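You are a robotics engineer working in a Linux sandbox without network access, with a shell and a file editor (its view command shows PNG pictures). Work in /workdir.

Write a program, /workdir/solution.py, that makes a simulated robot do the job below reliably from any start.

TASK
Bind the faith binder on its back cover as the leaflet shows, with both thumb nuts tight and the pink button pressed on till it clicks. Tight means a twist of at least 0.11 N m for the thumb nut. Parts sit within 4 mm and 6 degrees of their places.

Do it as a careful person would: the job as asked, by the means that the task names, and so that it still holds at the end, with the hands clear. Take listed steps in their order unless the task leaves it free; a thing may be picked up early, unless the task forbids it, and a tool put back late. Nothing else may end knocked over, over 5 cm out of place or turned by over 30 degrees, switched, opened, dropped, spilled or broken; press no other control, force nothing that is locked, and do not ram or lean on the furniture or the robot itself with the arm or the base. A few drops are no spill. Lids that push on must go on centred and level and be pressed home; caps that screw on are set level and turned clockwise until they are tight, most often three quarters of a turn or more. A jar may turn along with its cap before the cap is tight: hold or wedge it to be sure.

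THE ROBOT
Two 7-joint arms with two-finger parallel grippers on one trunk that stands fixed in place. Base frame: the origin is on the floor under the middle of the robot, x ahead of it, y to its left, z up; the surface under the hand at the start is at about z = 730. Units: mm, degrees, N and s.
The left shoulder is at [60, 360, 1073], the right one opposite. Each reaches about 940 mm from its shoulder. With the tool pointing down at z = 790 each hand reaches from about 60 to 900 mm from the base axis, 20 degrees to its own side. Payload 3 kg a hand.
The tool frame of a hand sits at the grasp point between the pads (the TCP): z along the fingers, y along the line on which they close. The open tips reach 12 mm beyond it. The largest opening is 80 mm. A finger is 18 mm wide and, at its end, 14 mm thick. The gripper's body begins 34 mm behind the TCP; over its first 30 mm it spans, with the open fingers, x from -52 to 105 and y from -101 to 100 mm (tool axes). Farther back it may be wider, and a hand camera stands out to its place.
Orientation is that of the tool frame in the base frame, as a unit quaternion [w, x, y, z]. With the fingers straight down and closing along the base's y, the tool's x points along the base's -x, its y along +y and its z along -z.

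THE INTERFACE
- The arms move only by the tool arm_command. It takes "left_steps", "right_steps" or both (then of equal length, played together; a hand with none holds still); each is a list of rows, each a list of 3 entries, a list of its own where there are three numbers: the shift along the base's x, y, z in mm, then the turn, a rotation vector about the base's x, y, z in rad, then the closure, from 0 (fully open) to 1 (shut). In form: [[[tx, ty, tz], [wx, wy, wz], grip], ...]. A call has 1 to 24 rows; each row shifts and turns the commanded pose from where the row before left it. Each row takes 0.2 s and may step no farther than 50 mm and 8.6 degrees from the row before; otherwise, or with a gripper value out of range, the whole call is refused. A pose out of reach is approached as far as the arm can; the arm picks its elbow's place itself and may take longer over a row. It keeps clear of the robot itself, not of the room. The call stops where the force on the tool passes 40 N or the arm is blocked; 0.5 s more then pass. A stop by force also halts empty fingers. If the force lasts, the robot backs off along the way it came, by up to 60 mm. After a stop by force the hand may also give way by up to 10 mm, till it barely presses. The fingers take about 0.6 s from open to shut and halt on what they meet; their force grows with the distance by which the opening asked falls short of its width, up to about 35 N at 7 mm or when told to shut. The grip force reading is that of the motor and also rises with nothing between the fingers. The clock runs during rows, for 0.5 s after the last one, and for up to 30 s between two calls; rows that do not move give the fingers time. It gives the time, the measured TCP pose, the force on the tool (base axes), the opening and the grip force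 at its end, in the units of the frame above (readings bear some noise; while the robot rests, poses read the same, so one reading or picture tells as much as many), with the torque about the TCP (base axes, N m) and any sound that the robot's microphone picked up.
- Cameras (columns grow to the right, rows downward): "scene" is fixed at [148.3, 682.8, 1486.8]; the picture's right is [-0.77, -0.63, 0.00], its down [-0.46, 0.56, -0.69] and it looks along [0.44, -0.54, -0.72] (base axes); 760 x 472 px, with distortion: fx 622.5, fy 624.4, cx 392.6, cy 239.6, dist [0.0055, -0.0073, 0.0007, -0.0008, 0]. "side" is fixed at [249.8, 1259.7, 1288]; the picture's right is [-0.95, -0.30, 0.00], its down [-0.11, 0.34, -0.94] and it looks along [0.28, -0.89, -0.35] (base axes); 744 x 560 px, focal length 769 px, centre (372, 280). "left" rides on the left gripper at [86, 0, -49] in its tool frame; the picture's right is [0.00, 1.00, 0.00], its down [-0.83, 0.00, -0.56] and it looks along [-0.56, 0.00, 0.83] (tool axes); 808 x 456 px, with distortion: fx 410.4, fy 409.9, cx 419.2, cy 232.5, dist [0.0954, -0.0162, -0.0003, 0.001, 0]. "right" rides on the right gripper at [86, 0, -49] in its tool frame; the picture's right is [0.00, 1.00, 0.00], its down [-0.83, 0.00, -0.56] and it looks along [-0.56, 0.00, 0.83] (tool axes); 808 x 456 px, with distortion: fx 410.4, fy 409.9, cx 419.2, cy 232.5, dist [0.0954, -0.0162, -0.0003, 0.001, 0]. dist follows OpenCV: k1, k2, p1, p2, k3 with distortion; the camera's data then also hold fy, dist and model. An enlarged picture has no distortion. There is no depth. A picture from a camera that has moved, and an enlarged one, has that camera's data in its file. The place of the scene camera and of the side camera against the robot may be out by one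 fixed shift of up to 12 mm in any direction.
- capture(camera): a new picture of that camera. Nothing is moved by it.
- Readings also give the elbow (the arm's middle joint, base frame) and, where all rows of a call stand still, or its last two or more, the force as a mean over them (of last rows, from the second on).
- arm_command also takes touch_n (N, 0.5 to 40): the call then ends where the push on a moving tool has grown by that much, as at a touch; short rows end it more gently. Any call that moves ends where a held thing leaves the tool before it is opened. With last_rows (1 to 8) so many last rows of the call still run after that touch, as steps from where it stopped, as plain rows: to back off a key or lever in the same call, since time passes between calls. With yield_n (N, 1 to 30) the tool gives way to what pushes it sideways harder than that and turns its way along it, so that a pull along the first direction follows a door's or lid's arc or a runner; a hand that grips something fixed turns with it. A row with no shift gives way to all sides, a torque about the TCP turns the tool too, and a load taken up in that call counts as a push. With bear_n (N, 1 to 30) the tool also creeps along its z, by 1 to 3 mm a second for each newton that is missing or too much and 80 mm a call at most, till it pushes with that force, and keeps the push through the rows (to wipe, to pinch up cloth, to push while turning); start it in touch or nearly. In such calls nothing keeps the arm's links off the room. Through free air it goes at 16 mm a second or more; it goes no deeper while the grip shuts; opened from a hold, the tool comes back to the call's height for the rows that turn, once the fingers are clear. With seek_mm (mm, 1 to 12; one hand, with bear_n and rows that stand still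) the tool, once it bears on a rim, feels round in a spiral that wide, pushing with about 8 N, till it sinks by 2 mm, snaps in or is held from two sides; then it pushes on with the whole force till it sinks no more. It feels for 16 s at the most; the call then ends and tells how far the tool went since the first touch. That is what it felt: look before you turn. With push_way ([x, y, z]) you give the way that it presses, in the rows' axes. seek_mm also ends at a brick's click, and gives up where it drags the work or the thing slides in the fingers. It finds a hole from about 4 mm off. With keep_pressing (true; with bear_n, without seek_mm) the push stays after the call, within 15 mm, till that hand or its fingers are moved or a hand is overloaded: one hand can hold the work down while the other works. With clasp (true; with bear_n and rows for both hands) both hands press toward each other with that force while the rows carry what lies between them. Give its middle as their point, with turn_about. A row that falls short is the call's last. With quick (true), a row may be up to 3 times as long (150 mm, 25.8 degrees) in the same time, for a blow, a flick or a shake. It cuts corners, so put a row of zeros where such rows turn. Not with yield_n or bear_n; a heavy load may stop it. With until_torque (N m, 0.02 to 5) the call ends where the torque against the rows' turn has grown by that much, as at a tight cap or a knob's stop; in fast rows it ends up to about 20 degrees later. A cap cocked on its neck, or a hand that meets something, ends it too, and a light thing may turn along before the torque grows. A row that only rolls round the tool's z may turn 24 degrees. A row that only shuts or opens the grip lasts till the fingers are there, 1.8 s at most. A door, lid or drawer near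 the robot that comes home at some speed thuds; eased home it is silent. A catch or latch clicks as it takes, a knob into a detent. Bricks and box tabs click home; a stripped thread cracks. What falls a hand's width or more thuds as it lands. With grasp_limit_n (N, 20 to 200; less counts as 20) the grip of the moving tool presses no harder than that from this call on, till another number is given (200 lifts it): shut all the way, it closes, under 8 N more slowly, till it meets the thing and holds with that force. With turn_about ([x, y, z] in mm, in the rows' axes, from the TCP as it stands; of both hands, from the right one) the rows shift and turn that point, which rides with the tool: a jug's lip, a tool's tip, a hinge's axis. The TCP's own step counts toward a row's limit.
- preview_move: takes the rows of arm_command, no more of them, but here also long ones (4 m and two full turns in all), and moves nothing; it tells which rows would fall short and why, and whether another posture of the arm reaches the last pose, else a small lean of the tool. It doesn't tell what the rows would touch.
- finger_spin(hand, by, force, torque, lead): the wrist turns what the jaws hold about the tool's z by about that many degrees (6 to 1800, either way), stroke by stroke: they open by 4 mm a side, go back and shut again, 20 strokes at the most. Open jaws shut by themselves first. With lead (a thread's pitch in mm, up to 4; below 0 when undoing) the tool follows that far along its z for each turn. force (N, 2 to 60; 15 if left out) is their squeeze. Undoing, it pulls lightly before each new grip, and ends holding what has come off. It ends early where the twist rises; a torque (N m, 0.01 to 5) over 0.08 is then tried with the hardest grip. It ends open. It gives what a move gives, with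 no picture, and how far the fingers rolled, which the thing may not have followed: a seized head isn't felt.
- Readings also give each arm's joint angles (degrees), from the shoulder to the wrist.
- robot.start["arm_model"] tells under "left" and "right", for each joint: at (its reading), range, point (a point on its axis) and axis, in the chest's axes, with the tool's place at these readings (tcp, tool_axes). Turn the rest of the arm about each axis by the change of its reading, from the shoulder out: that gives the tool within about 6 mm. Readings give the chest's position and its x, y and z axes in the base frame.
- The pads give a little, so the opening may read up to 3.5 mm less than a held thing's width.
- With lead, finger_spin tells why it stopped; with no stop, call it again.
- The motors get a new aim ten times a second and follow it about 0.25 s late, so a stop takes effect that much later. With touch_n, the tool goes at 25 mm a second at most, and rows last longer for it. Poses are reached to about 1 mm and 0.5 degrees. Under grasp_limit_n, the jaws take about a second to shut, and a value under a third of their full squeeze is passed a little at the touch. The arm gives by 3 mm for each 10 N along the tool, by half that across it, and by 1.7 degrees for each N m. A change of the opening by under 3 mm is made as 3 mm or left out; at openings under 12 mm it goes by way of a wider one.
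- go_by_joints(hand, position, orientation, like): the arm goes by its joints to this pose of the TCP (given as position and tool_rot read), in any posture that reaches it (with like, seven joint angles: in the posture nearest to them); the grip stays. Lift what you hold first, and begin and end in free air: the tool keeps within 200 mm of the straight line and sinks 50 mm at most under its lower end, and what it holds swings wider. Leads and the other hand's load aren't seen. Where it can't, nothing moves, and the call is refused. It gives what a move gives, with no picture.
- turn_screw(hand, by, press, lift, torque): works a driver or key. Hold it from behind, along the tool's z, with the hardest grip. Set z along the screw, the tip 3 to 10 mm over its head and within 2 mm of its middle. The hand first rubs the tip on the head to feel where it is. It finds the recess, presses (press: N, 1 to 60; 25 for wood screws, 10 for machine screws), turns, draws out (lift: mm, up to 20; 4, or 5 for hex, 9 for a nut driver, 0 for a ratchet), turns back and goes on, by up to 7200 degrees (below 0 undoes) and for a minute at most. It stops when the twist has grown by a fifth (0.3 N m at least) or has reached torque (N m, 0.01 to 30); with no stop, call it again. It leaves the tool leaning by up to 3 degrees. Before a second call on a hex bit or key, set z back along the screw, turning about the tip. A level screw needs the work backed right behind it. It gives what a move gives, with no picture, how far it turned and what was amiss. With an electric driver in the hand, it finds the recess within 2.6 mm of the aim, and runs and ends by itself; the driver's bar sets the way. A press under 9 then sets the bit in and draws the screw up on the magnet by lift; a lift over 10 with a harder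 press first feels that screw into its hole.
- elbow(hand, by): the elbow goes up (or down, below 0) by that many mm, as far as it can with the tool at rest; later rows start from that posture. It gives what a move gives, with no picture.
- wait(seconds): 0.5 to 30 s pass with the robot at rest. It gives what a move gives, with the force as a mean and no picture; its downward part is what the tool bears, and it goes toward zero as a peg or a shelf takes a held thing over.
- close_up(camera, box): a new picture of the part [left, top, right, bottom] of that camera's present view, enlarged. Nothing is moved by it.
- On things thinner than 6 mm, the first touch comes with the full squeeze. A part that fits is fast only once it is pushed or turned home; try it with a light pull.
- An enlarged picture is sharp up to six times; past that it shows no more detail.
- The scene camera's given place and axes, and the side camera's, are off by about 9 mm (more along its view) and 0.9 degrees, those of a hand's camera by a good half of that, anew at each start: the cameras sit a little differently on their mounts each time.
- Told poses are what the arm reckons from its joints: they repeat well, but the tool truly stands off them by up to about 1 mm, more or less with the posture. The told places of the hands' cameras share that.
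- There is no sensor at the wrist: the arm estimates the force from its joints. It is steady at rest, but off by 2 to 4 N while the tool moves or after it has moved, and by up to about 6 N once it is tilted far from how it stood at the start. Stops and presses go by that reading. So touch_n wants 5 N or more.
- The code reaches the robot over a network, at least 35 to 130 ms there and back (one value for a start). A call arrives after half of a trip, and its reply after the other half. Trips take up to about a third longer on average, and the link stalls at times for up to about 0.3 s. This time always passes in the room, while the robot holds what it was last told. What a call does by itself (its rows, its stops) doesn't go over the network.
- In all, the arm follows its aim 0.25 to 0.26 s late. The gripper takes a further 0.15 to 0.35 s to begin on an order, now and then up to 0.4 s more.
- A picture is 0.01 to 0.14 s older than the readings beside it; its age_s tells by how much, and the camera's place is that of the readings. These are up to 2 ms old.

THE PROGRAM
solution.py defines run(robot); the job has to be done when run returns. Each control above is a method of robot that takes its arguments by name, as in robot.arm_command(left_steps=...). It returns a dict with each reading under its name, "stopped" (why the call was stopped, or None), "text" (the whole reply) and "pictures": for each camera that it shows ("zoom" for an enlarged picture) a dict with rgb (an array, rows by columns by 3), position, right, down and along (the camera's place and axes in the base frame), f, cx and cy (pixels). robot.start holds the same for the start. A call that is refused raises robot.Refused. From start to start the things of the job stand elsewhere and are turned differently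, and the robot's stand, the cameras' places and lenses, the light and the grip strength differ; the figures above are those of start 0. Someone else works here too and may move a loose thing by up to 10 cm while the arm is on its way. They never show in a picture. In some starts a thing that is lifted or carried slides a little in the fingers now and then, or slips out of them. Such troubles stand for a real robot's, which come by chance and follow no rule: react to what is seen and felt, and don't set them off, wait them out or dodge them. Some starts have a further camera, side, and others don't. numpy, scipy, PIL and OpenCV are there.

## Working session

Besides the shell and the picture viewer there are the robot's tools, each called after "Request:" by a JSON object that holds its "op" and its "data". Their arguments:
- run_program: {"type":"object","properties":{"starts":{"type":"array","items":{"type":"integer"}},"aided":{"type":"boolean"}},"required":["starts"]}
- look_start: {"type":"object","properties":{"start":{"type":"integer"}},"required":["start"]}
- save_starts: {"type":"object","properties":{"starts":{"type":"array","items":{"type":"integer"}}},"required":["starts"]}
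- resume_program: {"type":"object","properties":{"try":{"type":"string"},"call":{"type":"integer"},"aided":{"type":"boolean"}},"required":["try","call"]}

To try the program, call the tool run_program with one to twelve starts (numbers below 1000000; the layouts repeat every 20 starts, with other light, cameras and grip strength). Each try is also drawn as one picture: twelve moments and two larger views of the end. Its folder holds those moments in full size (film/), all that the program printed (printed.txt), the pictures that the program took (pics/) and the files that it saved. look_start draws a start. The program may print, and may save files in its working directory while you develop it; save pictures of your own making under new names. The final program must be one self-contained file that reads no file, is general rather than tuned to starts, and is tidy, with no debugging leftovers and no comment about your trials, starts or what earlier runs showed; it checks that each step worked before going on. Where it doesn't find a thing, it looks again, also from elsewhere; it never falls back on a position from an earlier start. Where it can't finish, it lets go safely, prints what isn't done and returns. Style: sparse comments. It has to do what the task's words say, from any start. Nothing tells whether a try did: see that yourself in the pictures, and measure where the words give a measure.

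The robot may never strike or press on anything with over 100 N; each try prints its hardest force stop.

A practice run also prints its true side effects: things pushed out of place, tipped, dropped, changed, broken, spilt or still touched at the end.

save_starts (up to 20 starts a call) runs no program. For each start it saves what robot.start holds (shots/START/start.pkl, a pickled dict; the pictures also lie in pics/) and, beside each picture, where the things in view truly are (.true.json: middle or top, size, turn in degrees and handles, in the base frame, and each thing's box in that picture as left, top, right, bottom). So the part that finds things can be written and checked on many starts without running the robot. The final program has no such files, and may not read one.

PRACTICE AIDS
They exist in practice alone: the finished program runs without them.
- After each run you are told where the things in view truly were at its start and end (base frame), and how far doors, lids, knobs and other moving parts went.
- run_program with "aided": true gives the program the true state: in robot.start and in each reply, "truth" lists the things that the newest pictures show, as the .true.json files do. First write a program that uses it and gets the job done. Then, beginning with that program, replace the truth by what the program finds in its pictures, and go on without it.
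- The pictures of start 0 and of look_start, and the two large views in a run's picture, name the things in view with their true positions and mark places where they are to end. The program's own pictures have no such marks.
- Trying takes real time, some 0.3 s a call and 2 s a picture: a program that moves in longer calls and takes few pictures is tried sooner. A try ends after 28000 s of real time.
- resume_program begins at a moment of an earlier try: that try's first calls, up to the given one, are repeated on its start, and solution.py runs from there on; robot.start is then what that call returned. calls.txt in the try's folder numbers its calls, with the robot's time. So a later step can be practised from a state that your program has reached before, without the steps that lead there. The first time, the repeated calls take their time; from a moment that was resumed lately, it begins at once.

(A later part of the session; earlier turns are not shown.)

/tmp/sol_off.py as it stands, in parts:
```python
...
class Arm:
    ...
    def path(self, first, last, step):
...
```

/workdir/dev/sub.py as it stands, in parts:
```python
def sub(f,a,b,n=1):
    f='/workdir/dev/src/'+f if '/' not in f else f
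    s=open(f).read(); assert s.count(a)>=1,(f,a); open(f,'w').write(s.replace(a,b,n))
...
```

```bash
cd /workdir && cat dev/src/i_job.py
```

```text
UPRIGHT = (0.01, 0.01, 0.01)
GOOD_FIT = 0.5
ELBOW_ROOM = 62
# Where the cameras look in a survey: x, y to the arm's own side, distance, yaw to that side, pitch.
SURVEYS = (((770, 250, 450, 0, 10), (480, 230, 410, 0, 32)),
           ((820, 120, 400, -35, 12), (700, 420, 400, 25, 14), (480, 300, 400, 20, 30), (450, 60, 380, -30, 25)))


class Job:
    def __init__(self, robot):
        self.robot, self.bench, self.sounds = robot, Bench(), []
        self.arms = left, right = [Arm(robot, name, self.bench, self.sounds) for name in ("left", "right")]
        left.other, right.other = right, left
        self.random, self.setbacks, self.surveys = np.random.default_rng(0), 0, 0
        self.faults = Trouble, robot.Refused, cv2.error, ValueError
        self.source = self.print = self.stud = None
        self.wanted, self.shunned = {SPACER: 2 * len(PAGES), NUT: 2, BUTTON: 1}, []

    def jitter(self, misgivings=0):
        """Varies the choices after a setback."""
        return self.random.uniform(0, 15 * (self.setbacks + 2 * misgivings))

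    def scan(self, arm, spots):
        arm.other.park()
        middle, views = self.bench.binder.p[1] if self.bench.binder else 0, []
        for x, y, distance, yaw, pitch in spots:
            pose = arm.facing(vec(x, middle + arm.side * y, MAT), distance, tool(180 + arm.side * yaw, pitch))
            if arm.strain(pose) < np.inf:
                arm.move(*arm.raised(880), pose)
                views.append(arm.look())
        return views

    def begin(self):
        """Checks the hand cameras, then finds the mat, the back cover, its posts and the loose parts."""
        bench, seen, pairs = self.bench, [], {}
        around = [(640, 170, 280, yaw, pitch) for yaw, pitch in ((0, 30), (-110, 10), (-40, -14), (55, 5))]
        for arm in self.arms:
            arm.jaws(80)
            views = self.scan(arm, [*SURVEYS[0], *SURVEYS[1][:4 * (self.setbacks % 2)], *around])
            arm.gain = white_balance(views[1])
            pairs[arm] = shared_marks(views, vec(660, arm.side * 170, 0))
            arm.fix = calibrate(pairs[arm])
            for view in views:
                view.correct(arm.fix, arm.gain)
            seen += views
        bench.compose(seen)
        mat = bench.find_mat()
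        bench.furnish(fit(CUTTING_MAT, mat, seen, (8, 5, 3, 2), (30, 30, 0.01, 0.01, 0.01, 5))[0])
        pose, score = bench.find_sheet(BACK)
        if score < 0.35:
            raise Trouble("the back cover was not found")
        if pose.R[1, 0] < 0:
            pose = Pose(pose.p, spin(180) @ pose.R)
        bench.binder = fit(BACK, pose, seen, (4, 3, 2, 1), (30, 30, 0.01, 0.01, 0.01, 10))[0]
        bench.take_stock()
        for arm in self.arms[::-1]:
            self.sight_posts(arm, pairs[arm])
        if len(self.arms[0].posts) < 2:
            raise Trouble("the posts are out of reach")
        self.count_parts()

    def survey(self):
        views = []
        for arm in sorted(self.arms, key=lambda arm: arm.parked):
            arm.jaws(80)
            views += self.scan(arm, [spot for spots in SURVEYS[:1 + self.surveys % 2] for spot in spots])
        self.surveys += 1
        self.bench.compose(views)
        self.bench.take_stock()
        self.count_parts()

    def misgivings(self, thing):
        """How often something has come to nothing at a thing's place."""
        return sum(norm((thing.pose.p - place)[:2]) < 10 for place in self.shunned)

    def count_parts(self):
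        """Looks closely at doubtful places while small parts are missing."""
        bench = self.bench
        for model, count in self.wanted.items():
            for thing in sorted((thing for thing in bench.doubtful if thing.model is model), key=self.misgivings)[:3]:
                known = [other for other in bench.loose if other.model is model]
                if sum(not self.misgivings(other) for other in known) >= count:
                    break
                if self.inspect(thing) and all(norm(thing.pose.p - other.pose.p) > 9 for other in known):
                    bench.loose.append(thing)

    def sight_posts(self, arm, pairs):
        """Measures the posts' tops with the hand turned as it will be when it brings parts, so that its errors cancel."""
        binder, kinds, sights = self.bench.binder, [], []
        guesses = [np.r_[binder(hole)[:2], POST_TOP] for hole in BACK.holes]
        for kind, yaw, offset, pitches in ((Drum, 90, (0, 0, 60), (0,)), (Sheet, 0, (-60, 0, 35), (0, 12, 24))):
            poses = [Pose(np.mean(guesses, 0) + binder.R @ offset, binder.R @ tool(yaw, pitch)) for pitch in pitches]
            poses = [pose for pose in poses if arm.strain(pose) < np.inf]
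            if not poses:
                continue
            arm.travel(poses[0])
            kinds.append(kind)
            for guess in guesses:
                view = arm.look(guess, 32)
                pose, score = search(POST, [Pose(guess, np.eye(3))], [view], 8,
                                     reaches=(1, 0.5, 0.3), give=(9, 9, 0.01) + UPRIGHT)
                if score < GOOD_FIT:
                    raise Trouble("a post was not found")
                sights.append((view.told, view.camera.inverse()(pose.p)))
        arm.fix = calibrate(pairs, sights)
        for kind, tops, (told, _) in zip(kinds, post_tops(arm.fix, sights), sights[::2]):
            eye, ratio = (told @ arm.fix).p, POST_GAP / norm(tops[0] - tops[1])
            if abs(ratio - 1) > 0.04:
                raise Trouble("the posts are not as far apart as the holes")
            arm.posts[kind] = eye + (tops - eye) * ratio
            note(arm.name, kind.__name__, np.round(arm.posts[kind], 1).tolist())

    def vantage(self, arms, thing):
        """An arm and a pose from which it sees a thing well, if there are any."""
        bench, point, misgivings, options = self.bench, thing.pose.p, self.misgivings(thing), []
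        for arm in arms:
            for yaw in range(0, 360, 15):
                for pitch in (8, 25, -8):
                    pose = arm.facing(point, 250 if isinstance(thing.model, Sheet) else 180, tool(yaw, pitch))
                    hidden = bench.hides((pose @ arm.mount).p, point + UP * 3)
                    cost = arm.strain(pose) + abs(pitch - 8) + 200 * hidden + 60 * (arm is not arms[0])
                    cost += self.jitter(misgivings) + abs(arm.unwound(pose)[2] - arm.unwound(arm.aim)[2]) / 12
                    options.append((cost, arm, pose))
        for cost, arm, pose in sorted(options, key=lambda option: option[0]):
            if cost < np.inf and bench.clearance(pose, 80) > 20:
                return arm, pose
        return None, None

    def nearest(self, thing):
        return sorted(self.arms, key=lambda arm: norm(arm.shoulder - thing.pose.p))

    def inspect(self, thing, arm=None):
        """Takes a close look at a thing and corrects its pose. Tells whether it is there."""
        model, pose = thing.model, thing.pose
        self.bench.update()
        arm, place = self.vantage([arm, arm.other] if arm else self.nearest(thing), thing)
        if not arm:
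            self.shunned.append(pose.p)
            return False
        arm.travel(place)
        if isinstance(model, Sheet):
            view = arm.look(pose.p, 220)
            heights = np.arange(-8, 5 if self.bench.beside(pose.p) > 45 else POST_TOP + 8 - pose.p[2], 4)
            pose, score = seek_sheet(model, pose, view, 18, np.arange(-24, 25, 1.5), heights)
            score *= identify(pose, view) is model
        else:
            guesses = [Pose(pose.p, R) for R in model.attitudes()]
            view = arm.look(pose.p, 64)
            pose, score = search(model, guesses, [view], 16, reaches=(1.5, 1, 0.5), give=(30, 30, 4, 30, 30, 30))
            self.bench.trim_mat(view, pose.p)
        note("inspect", model.name, np.round(pose.p, 1), round(model.tilt(pose.R)), round(score, 2))
        pegs = [*self.arms[0].posts[Drum]] + [self.stud] * (self.stud is not None and model is not BUTTON)
        if score < GOOD_FIT + 0.05 * isinstance(model, Drum) or min(norm((pose.p - peg)[:2]) for peg in pegs) < 6:
            self.shunned.append(thing.pose.p)
            return False
        thing.pose = pose
        return True

    def find(self, model, post):
        """A loose part of some kind, seen from close by. Those beside the binder go first, while the stack is low."""
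        bench = self.bench

        def rank(thing):
            distance = bench.beside(thing.pose.p)
            return self.misgivings(thing), distance > ELBOW_ROOM, plans[thing][0].parked if plans[thing] else 2, distance

        for again in range(4):
            if again:
                self.survey()
            plans = {thing: self.plan(thing, post) for thing in bench.loose if thing.model is model}
            thing = min(plans, key=rank, default=None)
            if thing and self.inspect(thing, plans[thing] and plans[thing][0]):
                return thing
        raise Trouble(f"the {model.name} was not found")

    def grips(self, arm, thing, final):
        """Clear grips on a thing, the best first. A final grip is one to bring it to the binder with."""
        model, pose = thing.model, thing.pose
        options = []
        if isinstance(model, Sheet):
            for yaw in (0,) if final else (0, 180, 90, 270):
                for pitch in (0, 12, 24) if final else (0, 12, -12, 24, 36):
                    R = tool(yaw, pitch)
                    low = (FINGER @ R.T)[:, 2].min()
                    grip = pose @ Pose(np.r_[np.mean(model.knob, 1) - (R @ [0, 0, 9])[:2], 1.8 - low], R)
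                    options.append((2 * abs(pitch) + 40 * (yaw % 180 > 0), grip))
        else:
            for yaw in np.arange(0, 360, 15) + azimuth(pose.R[:, 2]) * (lean(pose.R[:, 2]) > 8):
                for pitch in (0,) if final else (-22, -12, 0, 12, 24, 34, 45):
                    R = tool(yaw, pitch)
                    cost = abs(pitch) / 2 + 4 * self.righting(model, R.T @ pose.R)[1]
                    options += [(cost + 4 * abs(x), Pose(pose.p - R @ [x, 0, 8], R)) for x in (0, -3, 3, -5.5, 5.5)]
        found = []
        for cost, grip in options:
            cost += arm.strain(grip)
            if cost == np.inf:
                continue
            opening = self.opening(thing, grip)
            lift = max(0.0, (1.0 if isinstance(model, Sheet) else 2.3) - self.bench.clearance(grip, opening))
            grip = grip.shifted(UP * lift)
            x, _, z = grip.inverse()(pose.p)
            if lift < 2.5 if isinstance(model, Sheet) else z < (10.7 if final else 13.2) and abs(x) < 6.5:
                cost += 100 * (isinstance(model, Drum) and z > 10.7)
                crowded = self.bench.clearance(grip, opening + 10) < 0
                hidden = self.bench.hides((grip @ arm.mount).p, pose.p + UP * 3)
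                found.append((cost + 5 * lift + 25 * crowded + 60 * hidden + self.jitter(), grip))
        return [grip for _, grip in sorted(found, key=lambda option: option[0])]

    @staticmethod
    def opening(thing, grip):
        across = grip.R[:, 1] @ thing.pose.R
        if isinstance(thing.model, Drum):
            return np.ptp(thing.model.hull() @ across) + 10
        return np.abs(across[:2]) @ np.ptp(thing.model.knob, axis=1) + 14

    @staticmethod
    def righting(model, held):
        """The pitch at which a held thing is most nearly upright, and the tilt that remains."""
        pitches = np.arange(-22, 46) if abs(held[1, 2]) < 0.15 else np.zeros(1)
        rise = held[0, 2] * np.sin(np.radians(pitches)) - held[2, 2] * np.cos(np.radians(pitches))
        rise = np.abs(rise) if getattr(model, "either_way", False) else rise
        return pitches[np.argmax(rise)], np.degrees(np.arccos(min(1.0, rise.max())))

    def peg(self, arm, post):
        """The top of one of the two posts, or of the cover's stud."""
        return self.stud if post is STUD else arm.posts[Drum][post]

    def seat(self, arm, load, post, height):
        """The tool pose that holds a part over its place, with the part's underside at some height above the posts' tops."""
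        model, held = load.model, load.pose
        tops = arm.posts[type(model)]
        if isinstance(model, Sheet):
            R = spin(azimuth(tops[1] - tops[0]) - 90)
            return Pose(np.mean(tops, 0) - R @ model.holes.mean(0) + UP * (height + model.thickness), R) @ held.inverse()
        top = self.peg(arm, post)
        R = self.bench.binder.R @ tool(90)
        axis = R @ held.R[:, 2]
        R = turn(np.cross(axis * np.sign(axis[2]), UP)) @ R
        return Pose(top + UP * (height + model.height / 2) - R @ held.p, R)

    def plan(self, thing, post, arms=None):
        """An arm and a grip with which a thing can go straight to its place, if there are any."""
        model = thing.model
        if model.tilt(thing.pose.R) > (8 if isinstance(model, Drum) else 15):
            return None
        if arms is None:
            self.bench.update(spare=thing)
        for arm in sorted(self.arms, key=lambda arm: arm.parked):
            if type(model) not in arm.posts:
                continue
            for grip in self.grips(arm, thing, True)[:3]:
                load = Thing(model, grip.inverse() @ thing.pose)
                heights = 15, -50 if model in (SPACER, *PAGES) else -15
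                if max(arm.strain(self.seat(arm, load, post, height)) for height in heights) < np.inf:
                    return arm, grip
        return None

    def berths(self, arm, load, near):
        """Tool poses at which a held thing can be set down on a free spot, with the pose it will have there."""
        bench, model = self.bench, load.model
        pitch = self.righting(model, load.pose.R)[0]
        spots = bench.points[::14, ::14][bench.relief.room[::14, ::14] > 30]
        spots = spots[bench.beside(spots) > ELBOW_ROOM + 10]
        options = []
        for yaw in range(0, 360, 15):
            R = tool(yaw, pitch) @ load.pose.R
            level = spin(azimuth(R[:, 0]))
            prints = spots[:, None] + model.footprint() @ level.T
            grounds = bench.at(bench.ground, prints)
            uneven = np.ptp(grounds, axis=1) > 0
            cost = np.linalg.norm((spots - near)[:, :2], axis=1) + uneven * (400 if isinstance(model, Drum) else 150)
            cost += abs(wrap(yaw - azimuth(arm.aim.R[:, 0]))) / 4 + self.jitter()
            free = bench.at(bench.relief.room, prints).min(1) > 10
            options += [(c, np.r_[spot[:2], z], R, level) for c, spot, z in zip(cost[free], spots[free], grounds[free].max(1))]
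        for _, spot, R, level in sorted(options, key=lambda option: option[0]):
            pose = Pose(spot - UP * (model.hull() @ R[2]).min(), R) @ load.pose.inverse()
            if arm.strain(pose) < 45:
                lift = max(0.5, 1.5 - bench.clearance(pose, model.width + 22))
                if lift < 7:
                    yield pose.shifted(UP * lift), Pose(spot - UP * model.hull()[:, 2].min(), level)
< truncated lines 283-315 >
...:
            view = arm.look()
            pose, score = seek_sheet(model, thing.pose, view, 8, (-1.5, 0, 1.5))
            self.print = marks(view, model, pose, -1)
        else:
            view = arm.look(thing.pose.p, 45)
            pose, score = search(model, [thing.pose], [view], 8, reaches=(2, 1, 0.5, 0.3), give=(30, 30, 1, 5, 5, 10))
        note("hover", arm.name, model.name, np.round(pose.p - thing.pose.p, 1), round(score, 2), np.round(angles(grip.R)))
        if score < GOOD_FIT + 0.1 * isinstance(model, Sheet):
            raise Lost(f"the {model.name} is no longer there")
        if isinstance(model, Sheet):
            grip = Pose(pose.p, spin(azimuth(pose.R[:, 0]) - azimuth(thing.pose.R[:, 0])) @ thing.pose.R) @ held.inverse()
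        else:
            grip = grip.shifted((pose.p - thing.pose.p) * [1, 1, 0])
        arm.jaws(self.opening(thing, grip))
        arm.move(grip.shifted(UP * 16), step=15)
        short = arm.feel(grip)
        if short > 3:
            raise Trouble(f"the fingers met something beside the {model.name}")
        if short:
            arm.move(arm.pose.shifted(UP))
        hand = arm.pose
        if isinstance(model, Drum) and not bench.hides((hand @ arm.mount).p, pose.p - UP * 3):
            view = arm.look(pose.p, 34)
            close, score = fit(model, pose, [view], (1.5, 0.8, 0.4, 0.25), (3, 3, 1, 2, 2, 2))
            note("at grip", np.round(close.p - pose.p, 2), round(score, 2), np.round(view.hand.inverse()(close.p), 2), short)
            if score < GOOD_FIT - 0.1:
                raise Lost(f"the {model.name} is no longer there")
            pose, hand = close, view.hand
        held = hand.inverse() @ pose
        crosswise = isinstance(model, Sheet) and abs(held.R[1, 0]) > 0.5
        arm.jaws(0, grasp_limit_n=20 if crosswise else 200)
        slack = self.opening(thing, grip) - 12.5 - arm.width
        note("caught", arm.width, round(slack, 1))
        if not -4.5 < slack < (12 if isinstance(model, Drum) and abs(held.R[1, 2]) > 0.15 else 5.5) or arm.width < 7:
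            arm.release()
            raise Lost(f"the {model.name} was not caught")
        bench.loose.remove(thing)
        bench.update()
        self.source = pose.p
        arm.load = Thing(model, held)
        arm.move(arm.aim.shifted(UP * 25), step=10)

    def put(self, arm, berth, rest):
        model = arm.load.model
        arm.travel(berth.shifted(UP * 20))
        arm.feel(berth)
        arm.release()
        self.bench.loose.append(Thing(model, rest))
        arm.move(arm.aim.shifted(UP * 35), step=15)

    def fetch(self, model, post=None):
        """Returns an arm that holds such a part and can bring it to its place."""
        for _ in range(6):
            thing = self.find(model, post)
            plan = self.plan(thing, post)
            if plan:
                self.pick(plan[0], thing, plan[1])
                return plan[0]
            if not self.ferry(thing, post):
                self.clear_around(thing)
        raise Trouble(f"there is no way to take the {model.name}")

    def check_load(self, arm):
        """Measures how the hand holds its part. A sheet can pitch between the pads, but hardly roll or yaw."""
        model, held = arm.load.model, arm.load.pose
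        if isinstance(model, Sheet):
            view = arm.look().from_hand()
            pose, count = follow(model, self.print, view, held)
            note("marks", len(self.print[0]), count)
            fits = (seek_sheet(model, held, view, 6, (0,), (z,), give=(3, 3, 3, 1, 5, 0.2)) for z in (0, -2, 2, 4, 6))
            pose, score = (pose, 1.0) if count > 50 else max(fits, key=lambda item: item[1])
        else:
            view = arm.look(arm.pose(held.p + [0, 0, 5]), 36)
            pose, score = search(model, [view.hand @ held], [view], 4, reaches=(1, 0.5, 0.25), give=(1, 1, 0.4, 3, 3, 3))
        arm.load = Thing(model, view.hand.inverse() @ pose)
        note("in hand", np.round(arm.load.pose.p, 2), np.round(arm.load.pose.p - held.p, 2), np.round(np.degrees(Rotation.from_matrix(arm.load.pose.R @ held.R.T).as_rotvec()), 1), round(score, 2), arm.width)
        if score < GOOD_FIT - 0.1:
            raise Trouble(f"the {model.name} has shifted in the fingers")

    def line_up(self, arm, post):
        """Brings the held part to just above its post. Returns the correction that makes the arm keep to that line."""
        self.bench.update()
        arm.travel(self.seat(arm, arm.load, post, 16))
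        self.check_load(arm)
        offset = np.zeros(3)
        for height in (10, 6, 3):
            goal = self.seat(arm, arm.load, post, height)
            arm.move(goal.shifted(offset), step=5)
            offset += (goal.p - arm.pose.p) * [0.7, 0.7, 0]
        return offset

    def thread(self, arm, post, depth):
        """Starts the held part on its post and lowers it by up to some depth. Returns the arm's correction."""
        model = arm.load.model
        for _ in range(3):
            offset = self.line_up(arm, post)
            short = arm.feel(self.seat(arm, arm.load, post, -depth).shifted(offset))
            if isinstance(model, Drum) and short > depth - 2.5:
                arm.press(6, seek_mm=3)
                offset = (arm.pose.p - self.seat(arm, arm.load, post, 0).p) * [1, 1, 0]
            self.check_load(arm)
            pose = arm.pose @ arm.load.pose
            if isinstance(model, Sheet):
                sunk = arm.posts[Sheet][0][2] + model.thickness - pose(model.holes)[:, 2].max()
            else:
                sunk = self.peg(arm, post)[2] + model.height / 2 - pose.p[2]
            note("thread", round(short, 1), "sunk", round(sunk, 1), arm.force)
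            if sunk > (3.5 if isinstance(model, Sheet) else 2.0):
                return offset
            arm.move(arm.aim.shifted(UP * (depth + 8)), step=10)
        raise Trouble(f"the {model.name} did not go on")

    def home(self, arm, model, post):
        """Where a part belongs, with the stack as it stands."""
        bench = self.bench
        if isinstance(model, Drum):
            return Pose(np.r_[self.peg(arm, post)[:2], bench.top + model.height / 2], np.eye(3))
        top = bench.top + model.thickness + SPACER.height * (len(bench.stack) > 1)
        return Pose(np.r_[(np.mean(arm.posts[Sheet], 0) - bench.binder.R @ model.holes.mean(0))[:2], top], bench.binder.R)

    def seated(self, arm, model, post, heights=(0,)):
        """Looks whether a part is on its post. If so, returns how far above its place it is."""
        home, binder = self.home(arm, model, post), self.bench.binder
        if isinstance(model, Sheet):
            place = Pose(np.r_[home([-15, 0, 0])[:2], POST_TOP + 35], binder.R @ tool(0, 0 if arm is self.arms[0] else 12))
        else:
            place = Pose(np.r_[home.p[:2], POST_TOP + 30], binder.R @ tool(90))
        self.bench.update()
        if norm((place.p - arm.aim.p)[:2]) < 20:
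            arm.move(*arm.raised(place.p[2]), place, step=25)
        else:
            arm.travel(place)
        view = arm.look() if isinstance(model, Sheet) else arm.look(home.p, 60)
        guesses = [home.shifted(UP * z) for z in heights]
        pose, score = search(model, guesses, [view], 3, reaches=(2, 1, 0.5), give=(3, 3, 3, 3, 3, 3))
        off = pose.p - home.p
        if isinstance(model, Sheet):
            score = (score + 0.1) * (identify(pose, view) is model)
        note("seated", model.name, np.round(off, 1), round(lean(pose.R[:, 2]), 1), round(score, 2))
        return off[2] if score > GOOD_FIT + 0.05 and norm(off[:2]) < 4.5 and lean(pose.R[:, 2]) < 6 and off[2] > -3 else None

    def there(self, model, post, heights=(0,)):
        """After a setback a part may already be on its post."""
        above = self.seated(self.arms[0], model, post, heights) if self.setbacks else None
        return above is not None and above < max(heights) + 4

    def make_room(self, sheet):
        """Sets aside the small parts that lie on a sheet or on the stack, or that the full stack would block."""
        bench = self.bench
        for thing in [thing for thing in bench.loose if isinstance(thing.model, Drum) and self.misgivings(thing) < 3]:
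            blocked = thing.model is not SPACER and bench.beside(thing.pose.p) < ELBOW_ROOM
            if thing in bench.loose and (blocked or bench.under(thing) in (sheet, bench.stack[-1])):
                if self.inspect(thing) and not self.ferry(thing, 0) and self.clear_around(thing):
                    self.ferry(thing, 0)

    def add_sheet(self, sheet):
        bench = self.bench
        top = self.home(self.arms[0], sheet, None).p[2]
        if not self.there(sheet, None):
            self.make_room(sheet)
            arm = self.fetch(sheet)
            offset = self.thread(arm, None, 8)
            for _ in range(3):
                short = arm.feel(self.seat(arm, arm.load, None, top - sheet.thickness - POST_TOP - 1).shifted(offset))
                note("down", round(short, 1), arm.force, np.round(arm.pose.p, 1))
                if short < 4:
                    break
                self.check_load(arm)
            arm.release()
            above = self.seated(arm, sheet, None)
            if above is None or above > 2.5:
                raise Trouble(f"the {sheet.name} does not lie flat on the posts")
        bench.loose = [thing for thing in bench.loose if thing.model is not sheet]
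        bench.stack.append(sheet)
        bench.top = top

    def add_spacer(self, post):
        if not self.there(SPACER, post):
            arm = self.fetch(SPACER, post)
            offset = self.thread(arm, post, 7)
            goal = self.seat(arm, arm.load, post, self.bench.top - POST_TOP).shifted(offset)
            arm.feel(Pose(np.r_[goal.p[:2], max(goal.p[2], POST_TOP - 29)], goal.R))
            note("down", arm.force, np.round(arm.pose.p, 1))
            arm.release(10)
            above = self.seated(arm, SPACER, post)
            if above is None or above > 2.5:
                raise Trouble("the spacer does not rest on the page")
        self.wanted[SPACER] -= 1

    def add_nut(self, post):
        arm = self.arms[0]
        if not self.there(NUT, post, (0, 3, 6)):
            arm = self.fetch(NUT, post)
            self.thread(arm, post, 9)
            arm.screw()
        self.tighten(arm, post)
        self.wanted[NUT] -= 1

    def tighten(self, arm, post):
        """Turns a nut till it is tight and is seen to be down on the cover."""
        tight = False
        for _ in range(6):
            above = self.seated(arm, NUT, post, (0, 3, 6))
            if above is None:
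                raise Lost("the thumb nut is not on its post")
            if tight and above < 3:
                return
            arm.jaws(NUT.width + 9)
            grip = Pose(self.home(arm, NUT, post).p + UP * (above + 8.5), arm.aim.R)
            arm.move(grip.shifted(UP * 14), step=10)
            if arm.feel(grip) > 3:
                raise Trouble("the fingers did not get round the thumb nut")
            tight = arm.screw()
        raise Trouble("the thumb nut did not come tight")

    def sight_stud(self, arm):
        """Measures the stud from two places, with the button in the hand."""
        self.bench.update()
        place, views = self.seat(arm, arm.load, STUD, 30), []
        for back in (45, 0):
            arm.travel(place.shifted(-back * place.R[:, 0]))
            views.append(arm.look(self.stud, 32))
        pose, score = search(STUD, [Pose(self.stud, np.eye(3))], views, 6,
                             reaches=(1.5, 1, 0.5, 0.3), give=(9, 9, 2) + UPRIGHT)
        note("stud", np.round(pose.p - self.stud, 1), round(score, 2))
        if score < GOOD_FIT - 0.1:
            raise Trouble("the stud was not found")
        self.stud = pose.p

    def add_button(self):
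        """Sets the button on its stud and lets go of it before pressing, as opening jaws can pull it off again."""
        arm = self.arms[0]
        if self.stud is None:
            self.stud = np.r_[self.bench.binder(STUD_TOP)[:2], self.bench.top + STUD_TOP[2]]
        if not self.there(BUTTON, STUD, (0, 3)):
            arm = self.fetch(BUTTON, STUD)
            self.sounds.clear()
            self.sight_stud(arm)
            self.thread(arm, STUD, 6)
            arm.release(10)
        for force in (20, 30, 30, None):
            above = self.seated(arm, BUTTON, STUD, (0, 3))
            if above is None:
                raise Lost("the button is not on its stud")
            if self.sounds[-1:] in (["snap"], ["click"]) and above < 2.5:
                return
            if force:
                arm.jaws(0)
                arm.feel(Pose(self.home(arm, BUTTON, STUD).p + UP * (BUTTON.height / 2 + TIP - 2), arm.aim.R))
                arm.press(force)
                note("pressed", force, self.sounds, arm.force, np.round(arm.pose.p, 1))
        raise Trouble("the button did not click")

    def steps(self):
        steps = [("finding the binder", self.begin)]
        for page in PAGES:
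            steps.append((f"the {page.name}", partial(self.add_sheet, page)))
            steps += [(f"spacer {post + 1} on the {page.name}", partial(self.add_spacer, post)) for post in (0, 1)]
        steps.append(("the front cover", partial(self.add_sheet, FRONT)))
        steps += [(f"thumb nut {post + 1}", partial(self.add_nut, post)) for post in (0, 1)]
        steps.append(("checking the first thumb nut", partial(self.tighten, self.arms[0], 0)))
        return steps + [("the button", self.add_button)]

    def free_hands(self):
        """Sets down whatever is held, and lifts the hands clear."""
        for arm in self.arms:
            if arm.load:
                try:
                    self.bench.update()
                    near = self.bench.binder.p + vec(-160, 0, 0) if isinstance(arm.load.model, Drum) else self.source
                    for berth, rest in islice(self.berths(arm, arm.load, near), 1):
                        self.put(arm, berth, rest)
                except Trouble as trouble:
                    print(trouble)
            arm.release(8)
            if arm.raised(880):
                arm.move(*arm.raised(880), step=20)

    def attempt(self, step):
        """Does a step, with a new look at everything after each setback. Tells whether it worked."""
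        for self.setbacks in range(8):
            try:
                if self.setbacks:
                    self.free_hands()
                    if step != self.begin:
                        self.survey()
                step()
                return True
            except self.faults as trouble:
                print(f"setback: {trouble}")
                note("SETBACK", trouble)
        return False

    def withdraw(self):
        for action in (self.free_hands, *(arm.park for arm in self.arms)):
            try:
                action()
            except self.faults as trouble:
                print(trouble)
```

```bash
cd /workdir && sed -n 280,318p dev/src/i_job.py; cat dev/final.py dev/p3.py dev/dbg2.py
```

```text
                lift = max(0.5, 1.5 - bench.clearance(pose, model.width + 22))
                if lift < 7:
                    yield pose.shifted(UP * lift), Pose(spot - UP * model.hull()[:, 2].min(), level)

    def ferry(self, thing, post):
        """Sets a thing upright, and to where an arm can take it to the binder. Tells whether there was a way."""
        bench = self.bench
        bench.update(spare=thing)
        near = bench.binder.p + vec(-160, 0, 0)
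        if isinstance(thing.model, Sheet):
            near = (near + 3 * thing.pose.p) / 4
        for arm in self.nearest(thing):
            for grip in self.grips(arm, thing, False)[:3]:
                load = Thing(thing.model, grip.inverse() @ thing.pose)
                for berth, rest in islice(self.berths(arm, load, near), 400):
                    if self.plan(Thing(thing.model, rest), post, self.arms):
                        note("ferry", arm.name, np.round(angles(grip.R)), np.round(berth.p), np.round(angles(berth.R)))
                        self.pick(arm, thing, grip)
                        self.put(arm, berth, rest)
                        return True
        return False

    def clear_around(self, thing):
        """Sets aside one of the small parts next to a thing. Tells whether there was one to take."""
        self.shunned.append(thing.pose.p)
        gaps = {other: norm(other.pose.p - thing.pose.p) for other in self.bench.loose if isinstance(other.model, Drum)}
        neighbours = [other for other in sorted(gaps, key=gaps.get) if 0 < gaps[other] < 65]
        return any(self.inspect(other) and self.ferry(other, 0) for other in neighbours)

    def pick(self, arm, thing, grip):
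        bench, model = self.bench, thing.model
        held = grip.inverse() @ thing.pose
        bench.update()
        arm.jaws(self.opening(thing, grip) + 4)
        arm.travel(grip.shifted(UP * (55 if isinstance(model, Sheet) else 40)))
        if isinstance(model, Sheet):
            view = arm.look()
            pose, score = seek_sheet(model, thing.pose, view, 8, (-1.5, 0, 1.5))
            self.print = marks(view, model, pose, -1)


def run(robot):
    job = Job(robot)
    steps = job.steps()
    while steps and job.attempt(steps[0][1]):
        steps.pop(0)
    job.withdraw()
    print("Not done: " + ", ".join(name for name, _ in steps) if steps else "The binder is bound.")


def _go(job, first):
    import traceback
    try:
        for k, (name, step) in list(enumerate(job.steps()))[first:]:
            if not job.attempt(step):
                print('NOT DONE', name); note('NOT DONE', name); break
            note('DONE', name); _dump(job, k)
        else: print('all done')
        job.withdraw()
    except Exception:
        note(traceback.format_exc()); raise
    finally:
        _save()
def run(robot):
    robot = _Spy(robot)
    if _os.path.exists('/workdir/dev/resume.txt'):
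        path, first = open('/workdir/dev/resume.txt').read().split()
        return _go(_restore(robot, '/workdir/runs/' + path), int(first))
    _go(Job(robot), 0)


import pickle as _pk, os as _os, time as _time, json as _json, sys as _sys
np.set_printoptions(suppress=True, precision=2, linewidth=200)
_LOG, _FITS, _N = [], [], [0]
_out = open('notes.txt', 'w'); _jf = open('joints.txt', 'w')
def angles(R):
    yaw, pitch, roll = Rotation.from_matrix(R @ np.diag([1.0, -1.0, -1.0])).as_euler("ZYX", degrees=True)
    return vec(yaw, -pitch, roll)
def note(*a):
    print(f'[{_N[0]}|p{len(_LOG) - 1}]', *a, file=_out, flush=True)
def _keep(tag, view, **extra):
    view.index = len(_LOG)
    ok, buf = cv2.imencode('.jpg', view.raw, [cv2.IMWRITE_JPEG_QUALITY, 97, cv2.IMWRITE_JPEG_SAMPLING_FACTOR, cv2.IMWRITE_JPEG_SAMPLING_FACTOR_444])
    _LOG.append(dict(tag=tag, png=buf.tobytes(), p=view.told.p, R=view.told.R, f=view.f, c=view.centre, hand=(view.hand.p, view.hand.R), opening=view.opening, call=_N[0], **extra))
_look, _fit, _search = Arm.look, fit, search
def _look2(self, *a):
    v = _look(self, *a); _keep('', v, arm=self.name, fix=(self.fix.p, self.fix.R), gain=self.gain); return v
Arm.look = _look2
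_depth = [0]
def _name(m): return [k for k, v in globals().items() if v is m][0]
def _rec(model, guess, views, res):
    if not _depth[0]: _FITS.append(dict(model=_name(model), guess=(guess.p, guess.R), views=[v.index for v in views], pose=(res[0].p, res[0].R), score=res[1]))
def fit(model, pose, views, *a, **k):
    r = _fit(model, pose, views, *a, **k); _rec(model, pose, views, r); return r
def search(model, guesses, views, *a, **k):
    _depth[0] += 1
    try: r = _search(model, guesses, views, *a, **k)
    finally: _depth[0] -= 1
    _rec(model, guesses[0], views, r); return r
class _Spy:
    def __init__(s, r): s._r = r
    def __getattr__(s, n):
        f = getattr(s._r, n)
        if not callable(f) or n == 'Refused': return f
        def g(**k):
            _N[0] += 1
            r = f(**k)
            for h in ('left', 'right'):
                if (h + '_steps' in k or k.get('hand') == h) and h + '_elbow' in r:
                    w, *xyz = r[h + '_tool_rot']
                    print(_N[0], n[:5], h[0], *np.round(r[h + '_position']).astype(int), '|', *np.round(angles(Rotation.from_quat([*xyz, w]).as_matrix())).astype(int), '| q', *np.round(r[h + '_joint angles']).astype(int), '| e', *np.round(r[h + '_elbow']).astype(int), '| w', r[h + '_width'], file=_jf, flush=True)
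            extra = {q: r[q] for q in r if not q.startswith(('left', 'right', 'chest', 'hardest', 'stops so')) and q not in ('text', 'clock', 'pictures', 'truth') and r[q]}
            extra = {q: str(v)[:70] for q, v in extra.items() if not q.startswith("stopped in")}
            if extra and "changed by as much" not in str(r.get("stopped")): note("   <", n, extra)
            return r
        return g
class _Pk(_pk.Pickler):
    def persistent_id(s, o):
        if isinstance(o, _Spy): return 'robot'
        if isinstance(o, (Drum, Sheet, Pin)): return _name(o)
        if isinstance(o, type) and o.__name__ in ('Drum', 'Sheet', 'Pin', 'Pose', 'Thing', 'Arm', 'Bench', 'Job', 'Plan', 'Relief'): return o.__name__
def _dump(job, k):
    import gzip
    b = job.bench; keep = b.points, b.relief, b.hue
    b.points = b.relief = b.hue = None; faults, job.faults = job.faults, None
    with gzip.open(f'state{k}.pkl', 'wb', compresslevel=1) as f: _Pk(f).dump((job, _N[0]))
    b.points, b.relief, b.hue = keep; job.faults = faults
    note('=== state', k, 'after call', _N[0])
def _restore(robot, path):
    import gzip
    class U(_pk.Unpickler):
        def persistent_load(s, i): return robot if i == 'robot' else globals()[i]
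    job, _N[0] = U(gzip.open(path)).load()
    job.bench.points = job.bench.plan.points(); job.bench.update(); job.faults = Trouble, robot.Refused
    job.sounds = []
    for a in job.arms:
        a.sounds = job.sounds; a.read(robot.start)
        if norm(a.aim.p - a.pose.p) > 3: a.aim = a.pose; a.closure = 1 - a.width / 80; a.parked = False
    return job
def _save(**extra):
    _pk.dump(dict(log=_LOG, fits=_FITS, **extra), open('log.pkl', 'wb'))
```

```bash
cd /workdir && cat dev/src/a_head.py dev/src/b_view.py dev/src/h_arm.py dev/src/f_parts.py
```

```text
"""Binds the faith binder: pages and spacers onto the two posts, then cover, thumb nuts and button."""
import re
from copy import copy
from dataclasses import dataclass
from functools import partial
from itertools import islice

import cv2
import numpy as np
from scipy import ndimage, optimize
from scipy.spatial.transform import Rotation

TABLE, MAT = 730.0, 738.0
TIP = 12.0
UP = np.array([0.0, 0.0, 1.0])
STILL = np.zeros(3), np.zeros(3)


class Trouble(Exception):
    """A step did not work; it can be tried again after a new look."""


class Lost(Trouble):
    """A thing is not where it was thought to be."""


def vec(*v):
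    return np.array(v, float)


def unit(v):
    return v / np.linalg.norm(v, axis=-1, keepdims=True)


def norm(v):
    return float(np.linalg.norm(v))


def turn(rotvec):
    return Rotation.from_rotvec(rotvec).as_matrix()


def spin(degrees):
    return turn(UP * np.radians(degrees))


def tip(degrees):
    return turn(vec(0, np.radians(degrees), 0))


def azimuth(v):
    return float(np.degrees(np.arctan2(v[1], v[0])))


def wrap(degrees):
    return (degrees + 180) % 360 - 180


def lean(axis):
    return float(np.degrees(np.arccos(min(1.0, abs(axis[2])))))


def tool(yaw, pitch=0.0):
    """Fingers down, camera side toward yaw; a positive pitch raises the camera side."""
    return spin(yaw) @ np.diag([1.0, -1.0, -1.0]) @ tip(pitch)


@dataclass
class Pose:
    p: np.ndarray
    R: np.ndarray

    def __matmul__(self, other):
        return Pose(self.p + self.R @ other.p, self.R @ other.R)

    def __call__(self, points):
        return np.asarray(points, float) @ self.R.T + self.p

    def inverse(self):
        return Pose(-self.R.T @ self.p, self.R.T)

    def shifted(self, by):
        return Pose(self.p + by, self.R)

    def nudged(self, step):
        return Pose(self.p + step[:3], turn(step[3:]) @ self.R)


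@dataclass(eq=False)
class Thing:
    model: object
    pose: Pose


class View:
    """A pinhole picture with its camera's pose."""

    def __init__(self, picture, fix, gain):
        axes = np.column_stack([picture[k] for k in ("right", "down", "along")])
        self.told = Pose(np.array(picture["position"], float), Rotation.from_matrix(axes).as_matrix())
        self.f, self.centre = picture["f"], vec(picture["cx"], picture["cy"])
        self.raw = np.asarray(picture["rgb"], np.uint8)
        self.size = vec(*self.raw.shape[1::-1])
        self.correct(fix, gain)

    def correct(self, fix, gain):
        self.camera, self.gain, self.rgb = self.told @ fix, gain, self.raw * gain.astype(np.float32)

    def from_hand(self):
        """The same view in the frame of the hand that took it."""
        view = copy(self)
        view.camera, view.hand = self.hand.inverse() @ self.camera, Pose(np.zeros(3), np.eye(3))
        return view

    def project(self, points):
        local = (np.asarray(points, float) - self.camera.p) @ self.camera.R
        return local[..., :2] / np.maximum(local[..., 2:], 1e-3) * self.f + self.centre

    def ray(self, pixels):
        flat = (np.asarray(pixels, float) - self.centre) / self.f
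        return unit(np.concatenate([flat, np.ones_like(flat[..., :1])], -1)) @ self.camera.R.T

    def on_plane(self, pixels, z):
        ray = self.ray(pixels)
        return self.camera.p + ray * (z - self.camera.p[2]) / ray[..., 2:]

    def inside(self, pixels, margin=1):
        return np.all((pixels >= margin) & (pixels <= self.size - 1 - margin), -1)

    def sample(self, pixels, image=None):
        pixels = np.clip(pixels, -1e4, 1e4).astype(np.float32)
        return cv2.remap(self.rgb if image is None else image, pixels[..., 0], pixels[..., 1], cv2.INTER_LINEAR)

    def scale(self, point):
        """Pixels per mm at a point."""
        return self.f / max(1.0, (point - self.camera.p) @ self.camera.R[:, 2])


UPPER_ARM, FOREARM, FOREARM_KINK, WRIST_OFFSET, HAND_LENGTH = 326.6, 392.8, np.radians(12.1), 88.0, 207.0


class Arm:
    def __init__(self, robot, name, bench, sounds):
        self.robot, self.name, self.bench, self.sounds = robot, name, bench, sounds
        self.side = 1 if name == "left" else -1
        self.shoulder = vec(*robot.start["chest position"]) + robot.start["arm_model"][name]["point"][0]
        self.fix, self.gain = Pose(np.zeros(3), np.eye(3)), np.ones(3)
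        self.lens = robot.start["pictures"][name]
        self.closure, self.load, self.other, self.parked = 0.0, None, None, False
        self.posts = {}
        self.read(robot.start)
        self.aim = self.pose
        self.mounts = [self.pose.inverse() @ View(self.lens, self.fix, self.gain).told]
        self.told_mount = self.mounts[0]

    def listen(self, reply):
        self.sounds += re.findall(r"\b(snap|click|pop)", str(reply.get("heard")))
        return reply

    def read(self, reply):
        w, *xyz = reply[self.name + "_tool_rot"]
        self.pose = Pose(vec(*reply[self.name + "_position"]), Rotation.from_quat([*xyz, w]).as_matrix())
        self.width = reply[self.name + "_width"]
        self.force = vec(*reply[self.name + "_wrist_force"])
        self.joints, self.reply = reply[self.name + "_joint angles"], reply
        return self.listen(reply)

    @property
    def mount(self):
        return self.told_mount @ self.fix

    def wrist(self, pose):
        """How far the wrist is from the shoulder, and the last three joints' angles, with the elbow straight up."""
        rolls = np.arange(-215.0, 145.0, 2)
        along, sweep = pose.R[:, 2], np.radians(self.side * rolls)[:, None]
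        offset = -np.cos(sweep) * pose.R[:, 0] - np.sin(sweep) * pose.R[:, 1]
        wrist = pose([0, 0, -HAND_LENGTH]) - WRIST_OFFSET * offset - self.shoulder
        reach, ahead = np.linalg.norm(wrist, axis=1), unit(wrist * [1, 1, 0])
        bend = np.arccos(np.clip((reach ** 2 + FOREARM ** 2 - UPPER_ARM ** 2) / (2 * reach * FOREARM), -1, 1))
        slope = (np.arcsin(wrist[:, 2] / reach) - bend - FOREARM_KINK)[:, None]
        forearm, hinge = ahead * np.cos(slope) + UP * np.sin(slope), np.cross(offset, along)
        square = hinge[:, 1] * ahead[:, 0] - hinge[:, 0] * ahead[:, 1]
        k = np.argmin(np.abs(np.sum(forearm * hinge, 1)) + (square < 0) - 0.02 * square)
        fold = np.arctan2(forearm[k] @ offset[k], forearm[k] @ along)
        return reach[k], np.degrees(np.arccos(min(1.0, square[k]))), np.degrees(fold), rolls[k]

    def strain(self, pose):
        """A cost that grows toward the ends of the reach and of the joints, and is infinite past them."""
        reach, twist, fold, roll = self.wrist(pose)
        across = self.bench.binder and self.side * (pose.p[1] - self.bench.binder.p[1]) < -150
        if across or not (260 < reach < 711 and twist < 65 and fold > -16 and -198 < roll < 132):
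            return np.inf
        return (max(0, reach - 680) + max(0, 330 - reach) / 2 + max(0, twist - 30) + max(0, -fold)
                + 2 * max(0, roll - 95) + 2 * max(0, -175 - roll) + abs(roll) / 20)

    def unwound(self, pose):
        """A pose's tilt about x and y, and its yaw, counted on as the last joint turns."""
        axis = np.cross(pose.R[:, 2], UP)
        tilt = axis * lean(pose.R[:, 2]) / max(norm(axis), 1e-9)
        yaw, roll = azimuth(turn(-np.radians(tilt)) @ pose.R[:, 0]), self.wrist(pose)[3]
        if Rotation.from_matrix(pose.R @ self.pose.R.T).magnitude() < 0.2 and norm(pose.p - self.pose.p) < 60:
            roll = self.joints[6]
        near = 180 + azimuth(pose.p - self.shoulder) + self.side * roll
        return np.r_[tilt[:2], near + wrap(yaw - near)]

    def send(self, rows, **options):
        self.parked = False
        rows = [[list(map(float, shift)), list(map(float, rotvec)), self.closure] for shift, rotvec in rows]
        for first in range(0, len(rows), 24):
            batch = rows[first:first + 24]
            reply = self.read(self.robot.arm_command(**{self.name + "_steps": batch}, **options))
            for shift, rotvec, _ in batch:
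                self.aim = self.aim.nudged(np.r_[shift, rotvec])
            if reply["stopped"] or norm(self.aim.p - self.pose.p) > 3:
                self.aim = self.pose
                break
        if self.load and (self.width < 5 or "left the tool" in str(reply["stopped"])):
            name, self.load = self.load.model.name, None
            raise Lost(f"the {name} slipped out of the fingers")
        return reply

    def path(self, first, last, step):
        start, end = self.unwound(first), self.unwound(last)
        count = 1 + int(1.25 * max(norm(last.p - first.p) / step, norm(end - start) / min(7.5, step / 2)))
        share = np.linspace(0, 1, count + 1)
        share = (share + share ** 2 * (3 - 2 * share)) / 2
        turns = start + share[:, None] * (end - start)
        return [Pose(first.p + s * (last.p - first.p), turn(np.radians([x, y, 0])) @ tool(yaw))
                for s, (x, y, yaw) in zip(share, turns)]

    def rows(self, stations, step):
        rows = []
        for first, last in zip([self.aim] + stations, stations):
            path = self.path(first, last, step)
            rows += [(b.p - a.p, Rotation.from_matrix(b.R @ a.R.T).as_rotvec()) for a, b in zip(path, path[1:])] + [STILL]
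        return rows

    def move(self, *stations, step=45):
        goal = stations[-1]
        for way in (stations, stations[-1:]):
            reply = self.send(self.rows(list(way), min(step, 30) if self.load else step))
            miss = norm(goal.p - self.pose.p)
            if miss < 3 and Rotation.from_matrix(goal.R @ self.pose.R.T).magnitude() < 0.04:
                return
            self.aim = self.pose
            if reply["stopped"] or miss > 25:
                break
        raise Trouble(f"the {self.name} arm did not get there ({reply['stopped']})")

    def feel(self, goal, touch=7.0):
        """Goes straight to a pose, or till it touches something. Returns how far it fell short."""
        reply = self.send(self.rows([goal], 5), touch_n=touch)
        short = norm(goal.p - self.pose.p)
        return short if reply["stopped"] or short > 3.5 else 0.0

    def press(self, force, **options):
        """Bears down with a force, then eases off."""
        self.send([STILL] * 12, bear_n=force, **options)
        if force > 10:
            self.send([STILL] * 10, bear_n=4)
        self.aim = self.pose

    def screw(self):
        """Turns what lies between the fingers down a thread. Tells whether it has come tight."""
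        self.load = None
        reply = self.read(self.robot.finger_spin(hand=self.name, by=1800, force=20, torque=TIGHT, lead=1.0))
        self.aim, self.closure = self.pose, 1 - self.width / 80
        return "torque asked" in str(reply["stopped"])

    def raised(self, z):
        """The stations, one or none, on the way straight up to a height."""
        return [Pose(np.r_[self.aim.p[:2], z], self.aim.R)] if self.aim.p[2] < z - 0.5 else []

    def travel(self, goal):
        """Goes to a pose, above whatever is in the way."""
        self.other.park()
        self.raise_elbow(60)
        path = self.path(self.aim, goal, 14)
        floor = [max(pose.p[2] - self.bench.clearance(pose, self.width, self.load) + 12, MAT + 40) for pose in path]
        if all(pose.p[2] >= z for pose, z in zip(path, floor)):
            return self.move(goal)
        if max(floor) > 1080:
            raise Trouble("there is no clear way")
        above = [Pose(np.r_[goal.p[:2], max(floor)], goal.R)] if goal.p[2] < max(floor) else []
        self.move(*self.raised(max(floor)), *above, goal)

    def park(self):
        if self.parked:
            return
        y = self.bench.binder.p[1] + self.side * 380 if self.bench.binder else self.side * 300
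        spot = Pose(vec(540, y, 1020), tool(180))
        self.move(*self.raised(880), spot)
        self.raise_elbow(40)
        if abs(self.joints[2]) > 60:
            x, y, z, w = Rotation.from_matrix(spot.R).as_quat()
            like = list(self.robot.start[self.name + "_joint angles"])
            self.read(self.robot.go_by_joints(hand=self.name, position=spot.p.tolist(), orientation=[w, x, y, z], like=like))
            self.aim = self.pose
        self.parked = True

    def raise_elbow(self, allowed):
        """Brings the elbow back up once it has swung out to the side by more than some mm."""
        ahead = unit((self.pose([0, 0, -HAND_LENGTH]) - self.shoulder) * [1, 1, 0])
        if abs((vec(*self.reply[self.name + "_elbow"]) - self.shoulder) @ np.cross(UP, ahead)) > allowed:
            self.read(self.robot.elbow(hand=self.name, by=150))
            self.aim = self.pose

    def jaws(self, opening, **options):
        self.closure = float(np.clip(1 - opening / 80, 0, 1))
        return self.send([STILL], **options)

    def release(self, gap=14):
        self.load = None
        self.jaws(self.width + gap)

    def look(self, point=None, field=None):
        """A picture of the whole view, or of a field that many mm high around a point."""
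        size = vec(*self.lens["rgb"].shape[1::-1])
        box = np.r_[0, 0, size]
        if point is not None:
            local = (self.pose @ self.mount).inverse()(point)
            flat = local[:2] / local[2]
            pixel = flat * (1 + self.lens.get("dist", [0])[0] * flat @ flat) * self.lens["f"]
            half = size / 2 * np.clip(field * self.lens["f"] / local[2] / size[1], 1 / 6, 1)
            middle = np.clip(pixel + [self.lens["cx"], self.lens["cy"]], half, size - half)
            box = np.r_[middle - half, middle + half]
        reply = self.listen(self.robot.close_up(camera=self.name, box=[int(round(v)) for v in box]))
        view = View(reply["pictures"]["zoom"], self.fix, self.gain)
        if len(self.mounts) < 20:
            self.mounts.append(self.pose.inverse() @ view.told)
            self.told_mount = Pose(np.mean([m.p for m in self.mounts], 0),
                                   Rotation.from_matrix([m.R for m in self.mounts]).mean().as_matrix())
        view.hand, view.opening = view.told @ self.told_mount.inverse(), self.width
        return view

    def facing(self, point, distance, R):
        """The tool pose at which the camera looks straight at a point."""
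        camera = Pose(np.zeros(3), R) @ self.mount
        return Pose(point - camera([0, 0, distance]), R)


HOLE, POST_GAP, KNOB = 4.0, 80.0, 10.0
POST_TOP = MAT + 72
TIGHT = 0.2

# Colours as log(red / green), log(blue / green) and log brightness, and the spread of their hue and brightness.
COLOURS = {
    "mat": (-0.06, 0.04, 4.85, 0.045, 0.45), "table": (0.0, 0.0, 5.25, 0.06, 0.6),
    "white": (0.0, -0.01, 5.42, 0.06, 0.25), "black": (0.0, 0.0, 4.1, 0.15, 0.45),
    "teal": (-0.43, 0.06, 4.92, 0.12, 0.5), "mint": (-0.245, -0.07, 5.1, 0.08, 0.4),
    "yellow": (0.18, -0.68, 5.09, 0.2, 0.4), "arc": (0.13, -0.14, 5.17, 0.14, 0.4),
    "pink": (0.22, -0.04, 5.3, 0.08, 0.4), "red": (0.57, -0.04, 4.94, 0.2, 0.5),
    "orange": (0.1, -0.17, 5.32, 0.12, 0.4), "wood": (0.15, -0.23, 4.95, 0.12, 0.9),
    "brass": (0.17, -0.62, 4.9, 0.26, 1.2), "rose": (0.29, -0.03, 5.1, 0.12, 0.8),
}

SPACER = Drum("spacer", "wood", 8.0, 10.0, (3.5, 3.5), either_way=True)
NUT = Drum("thumb nut", "brass", 10.9, 12.0, (3.2, 3.2), (7.0, 3.0))
BUTTON = Drum("button", "rose", 12.0, 10.0, (10.0, 3.0), bevel=0.5)
POST, STUD = Pin(3.0, 1.2, 10.0), Pin(2.8, 1.1, 3.5)
STUD_TOP = vec(-12, 40, 5)

PAGE, COVER = (57, 74), (60, 78)
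GREEN = Sheet("green page", PAGE, 3.0, 11.0, (("mint", 2, (-57, 57), (-74, 74)), ("black", 1, (-22, -8), (-6, 6))),
              ((-38, 8), (-17, 17)))
YELLOW = Sheet("yellow page", PAGE, 3.0, 11.0, (("yellow", 2, (-57, 57), (-74, 74)), ("white", 1, (-26, -4), (-11, 11))),
               ((-35, 5), (-18.5, 18.5)))
RAINBOW = Sheet("rainbow page", PAGE, 3.0, 11.0, (("mint", 2, (-52, 52), (21, 69)), ("arc", 1, (-26, -4), (-6, 4)),
                                                  ("white", 1, (12, 52), (-69, 16))), ((-37, 7), (-11, 11)))
STRIPED = Sheet("striped page", PAGE, 3.0, 11.0, (("pink", 2, (-52, 52), (-69, -44)), ("red", 1, (-25, -5), (-10, 4)),
                                                  ("orange", 1, (12, 50), (-2, 27))), ((-36, 6), (-18.5, 20)))
FRONT = Sheet("front cover", COVER, 4.0, 12.0, (("teal", 2, (-60, 60), (-78, 78)), ("white", 1, (-32, 8), (-25, 1))),
              ((-39, 15), (-31, 7)), ((38.4, (-60, 60)), (37.6, (-60, 60)), (14.1, (-28, 4))))
BACK = Sheet("back cover", COVER, 4.0, 12.0, (("teal", 2, (-60, 60), (-78, 78)),) + tuple(
    ("wood", 0.25, xs, ys) for xs in ((-64, -44), (44, 64)) for ys in ((-85, -81), (81, 85))))
CUTTING_MAT = Sheet("mat", (400, 160), MAT - TABLE)
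PAGES = GREEN, YELLOW, RAINBOW, STRIPED

# The gripper in its own frame: the body's underside, the camera's, and the wrist.
HAND = np.vstack([block((-52, 38), (-101, 101), (-34, -34), 10), block((38, 105), (-24, 24), (-34, -34), 10),
                  block((-55, 105), (-45, 45), (-100, -70), 30), block((-70, 70), (-70, 70), (-250, -130), 40)])
FINGER = np.vstack([block((-9, 9), (0, thickness), (z, z), 3) for z, thickness in ((TIP, 14), (0, 17), (-12, 21), (-24, 26))])


def fingers(opening):
    finger = FINGER + [0, opening / 2, 0]
    return np.vstack([finger, finger * [1, -1, 1]])
```

```bash
cd /workdir && python3 - <<'E'
import sys; sys.path.insert(0,'dev')
from sub import *
sub('i_job.py', "if count > 50 else max", "if count > (35 if model.lines else 14) else max") if False else None
E
cat dev/sub.py; grep -n "count > 50" dev/src/i_job.py
```

```text
def sub(f,a,b,n=1):
    f='/workdir/dev/src/'+f if '/' not in f else f
    s=open(f).read(); assert s.count(a)>=1,(f,a); open(f,'w').write(s.replace(a,b,n))
def any_sub(a,b):
    import glob
    fs=[f for f in sorted(glob.glob('/workdir/dev/src/*.py')) if a in open(f).read()]
    assert len(fs)==1,(a,fs); assert open(fs[0]).read().count(a)==1,a; sub(fs[0],a,b)
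386:            pose, score = (pose, 1.0) if count > 50 else max(fits, key=lambda item: item[1])
```

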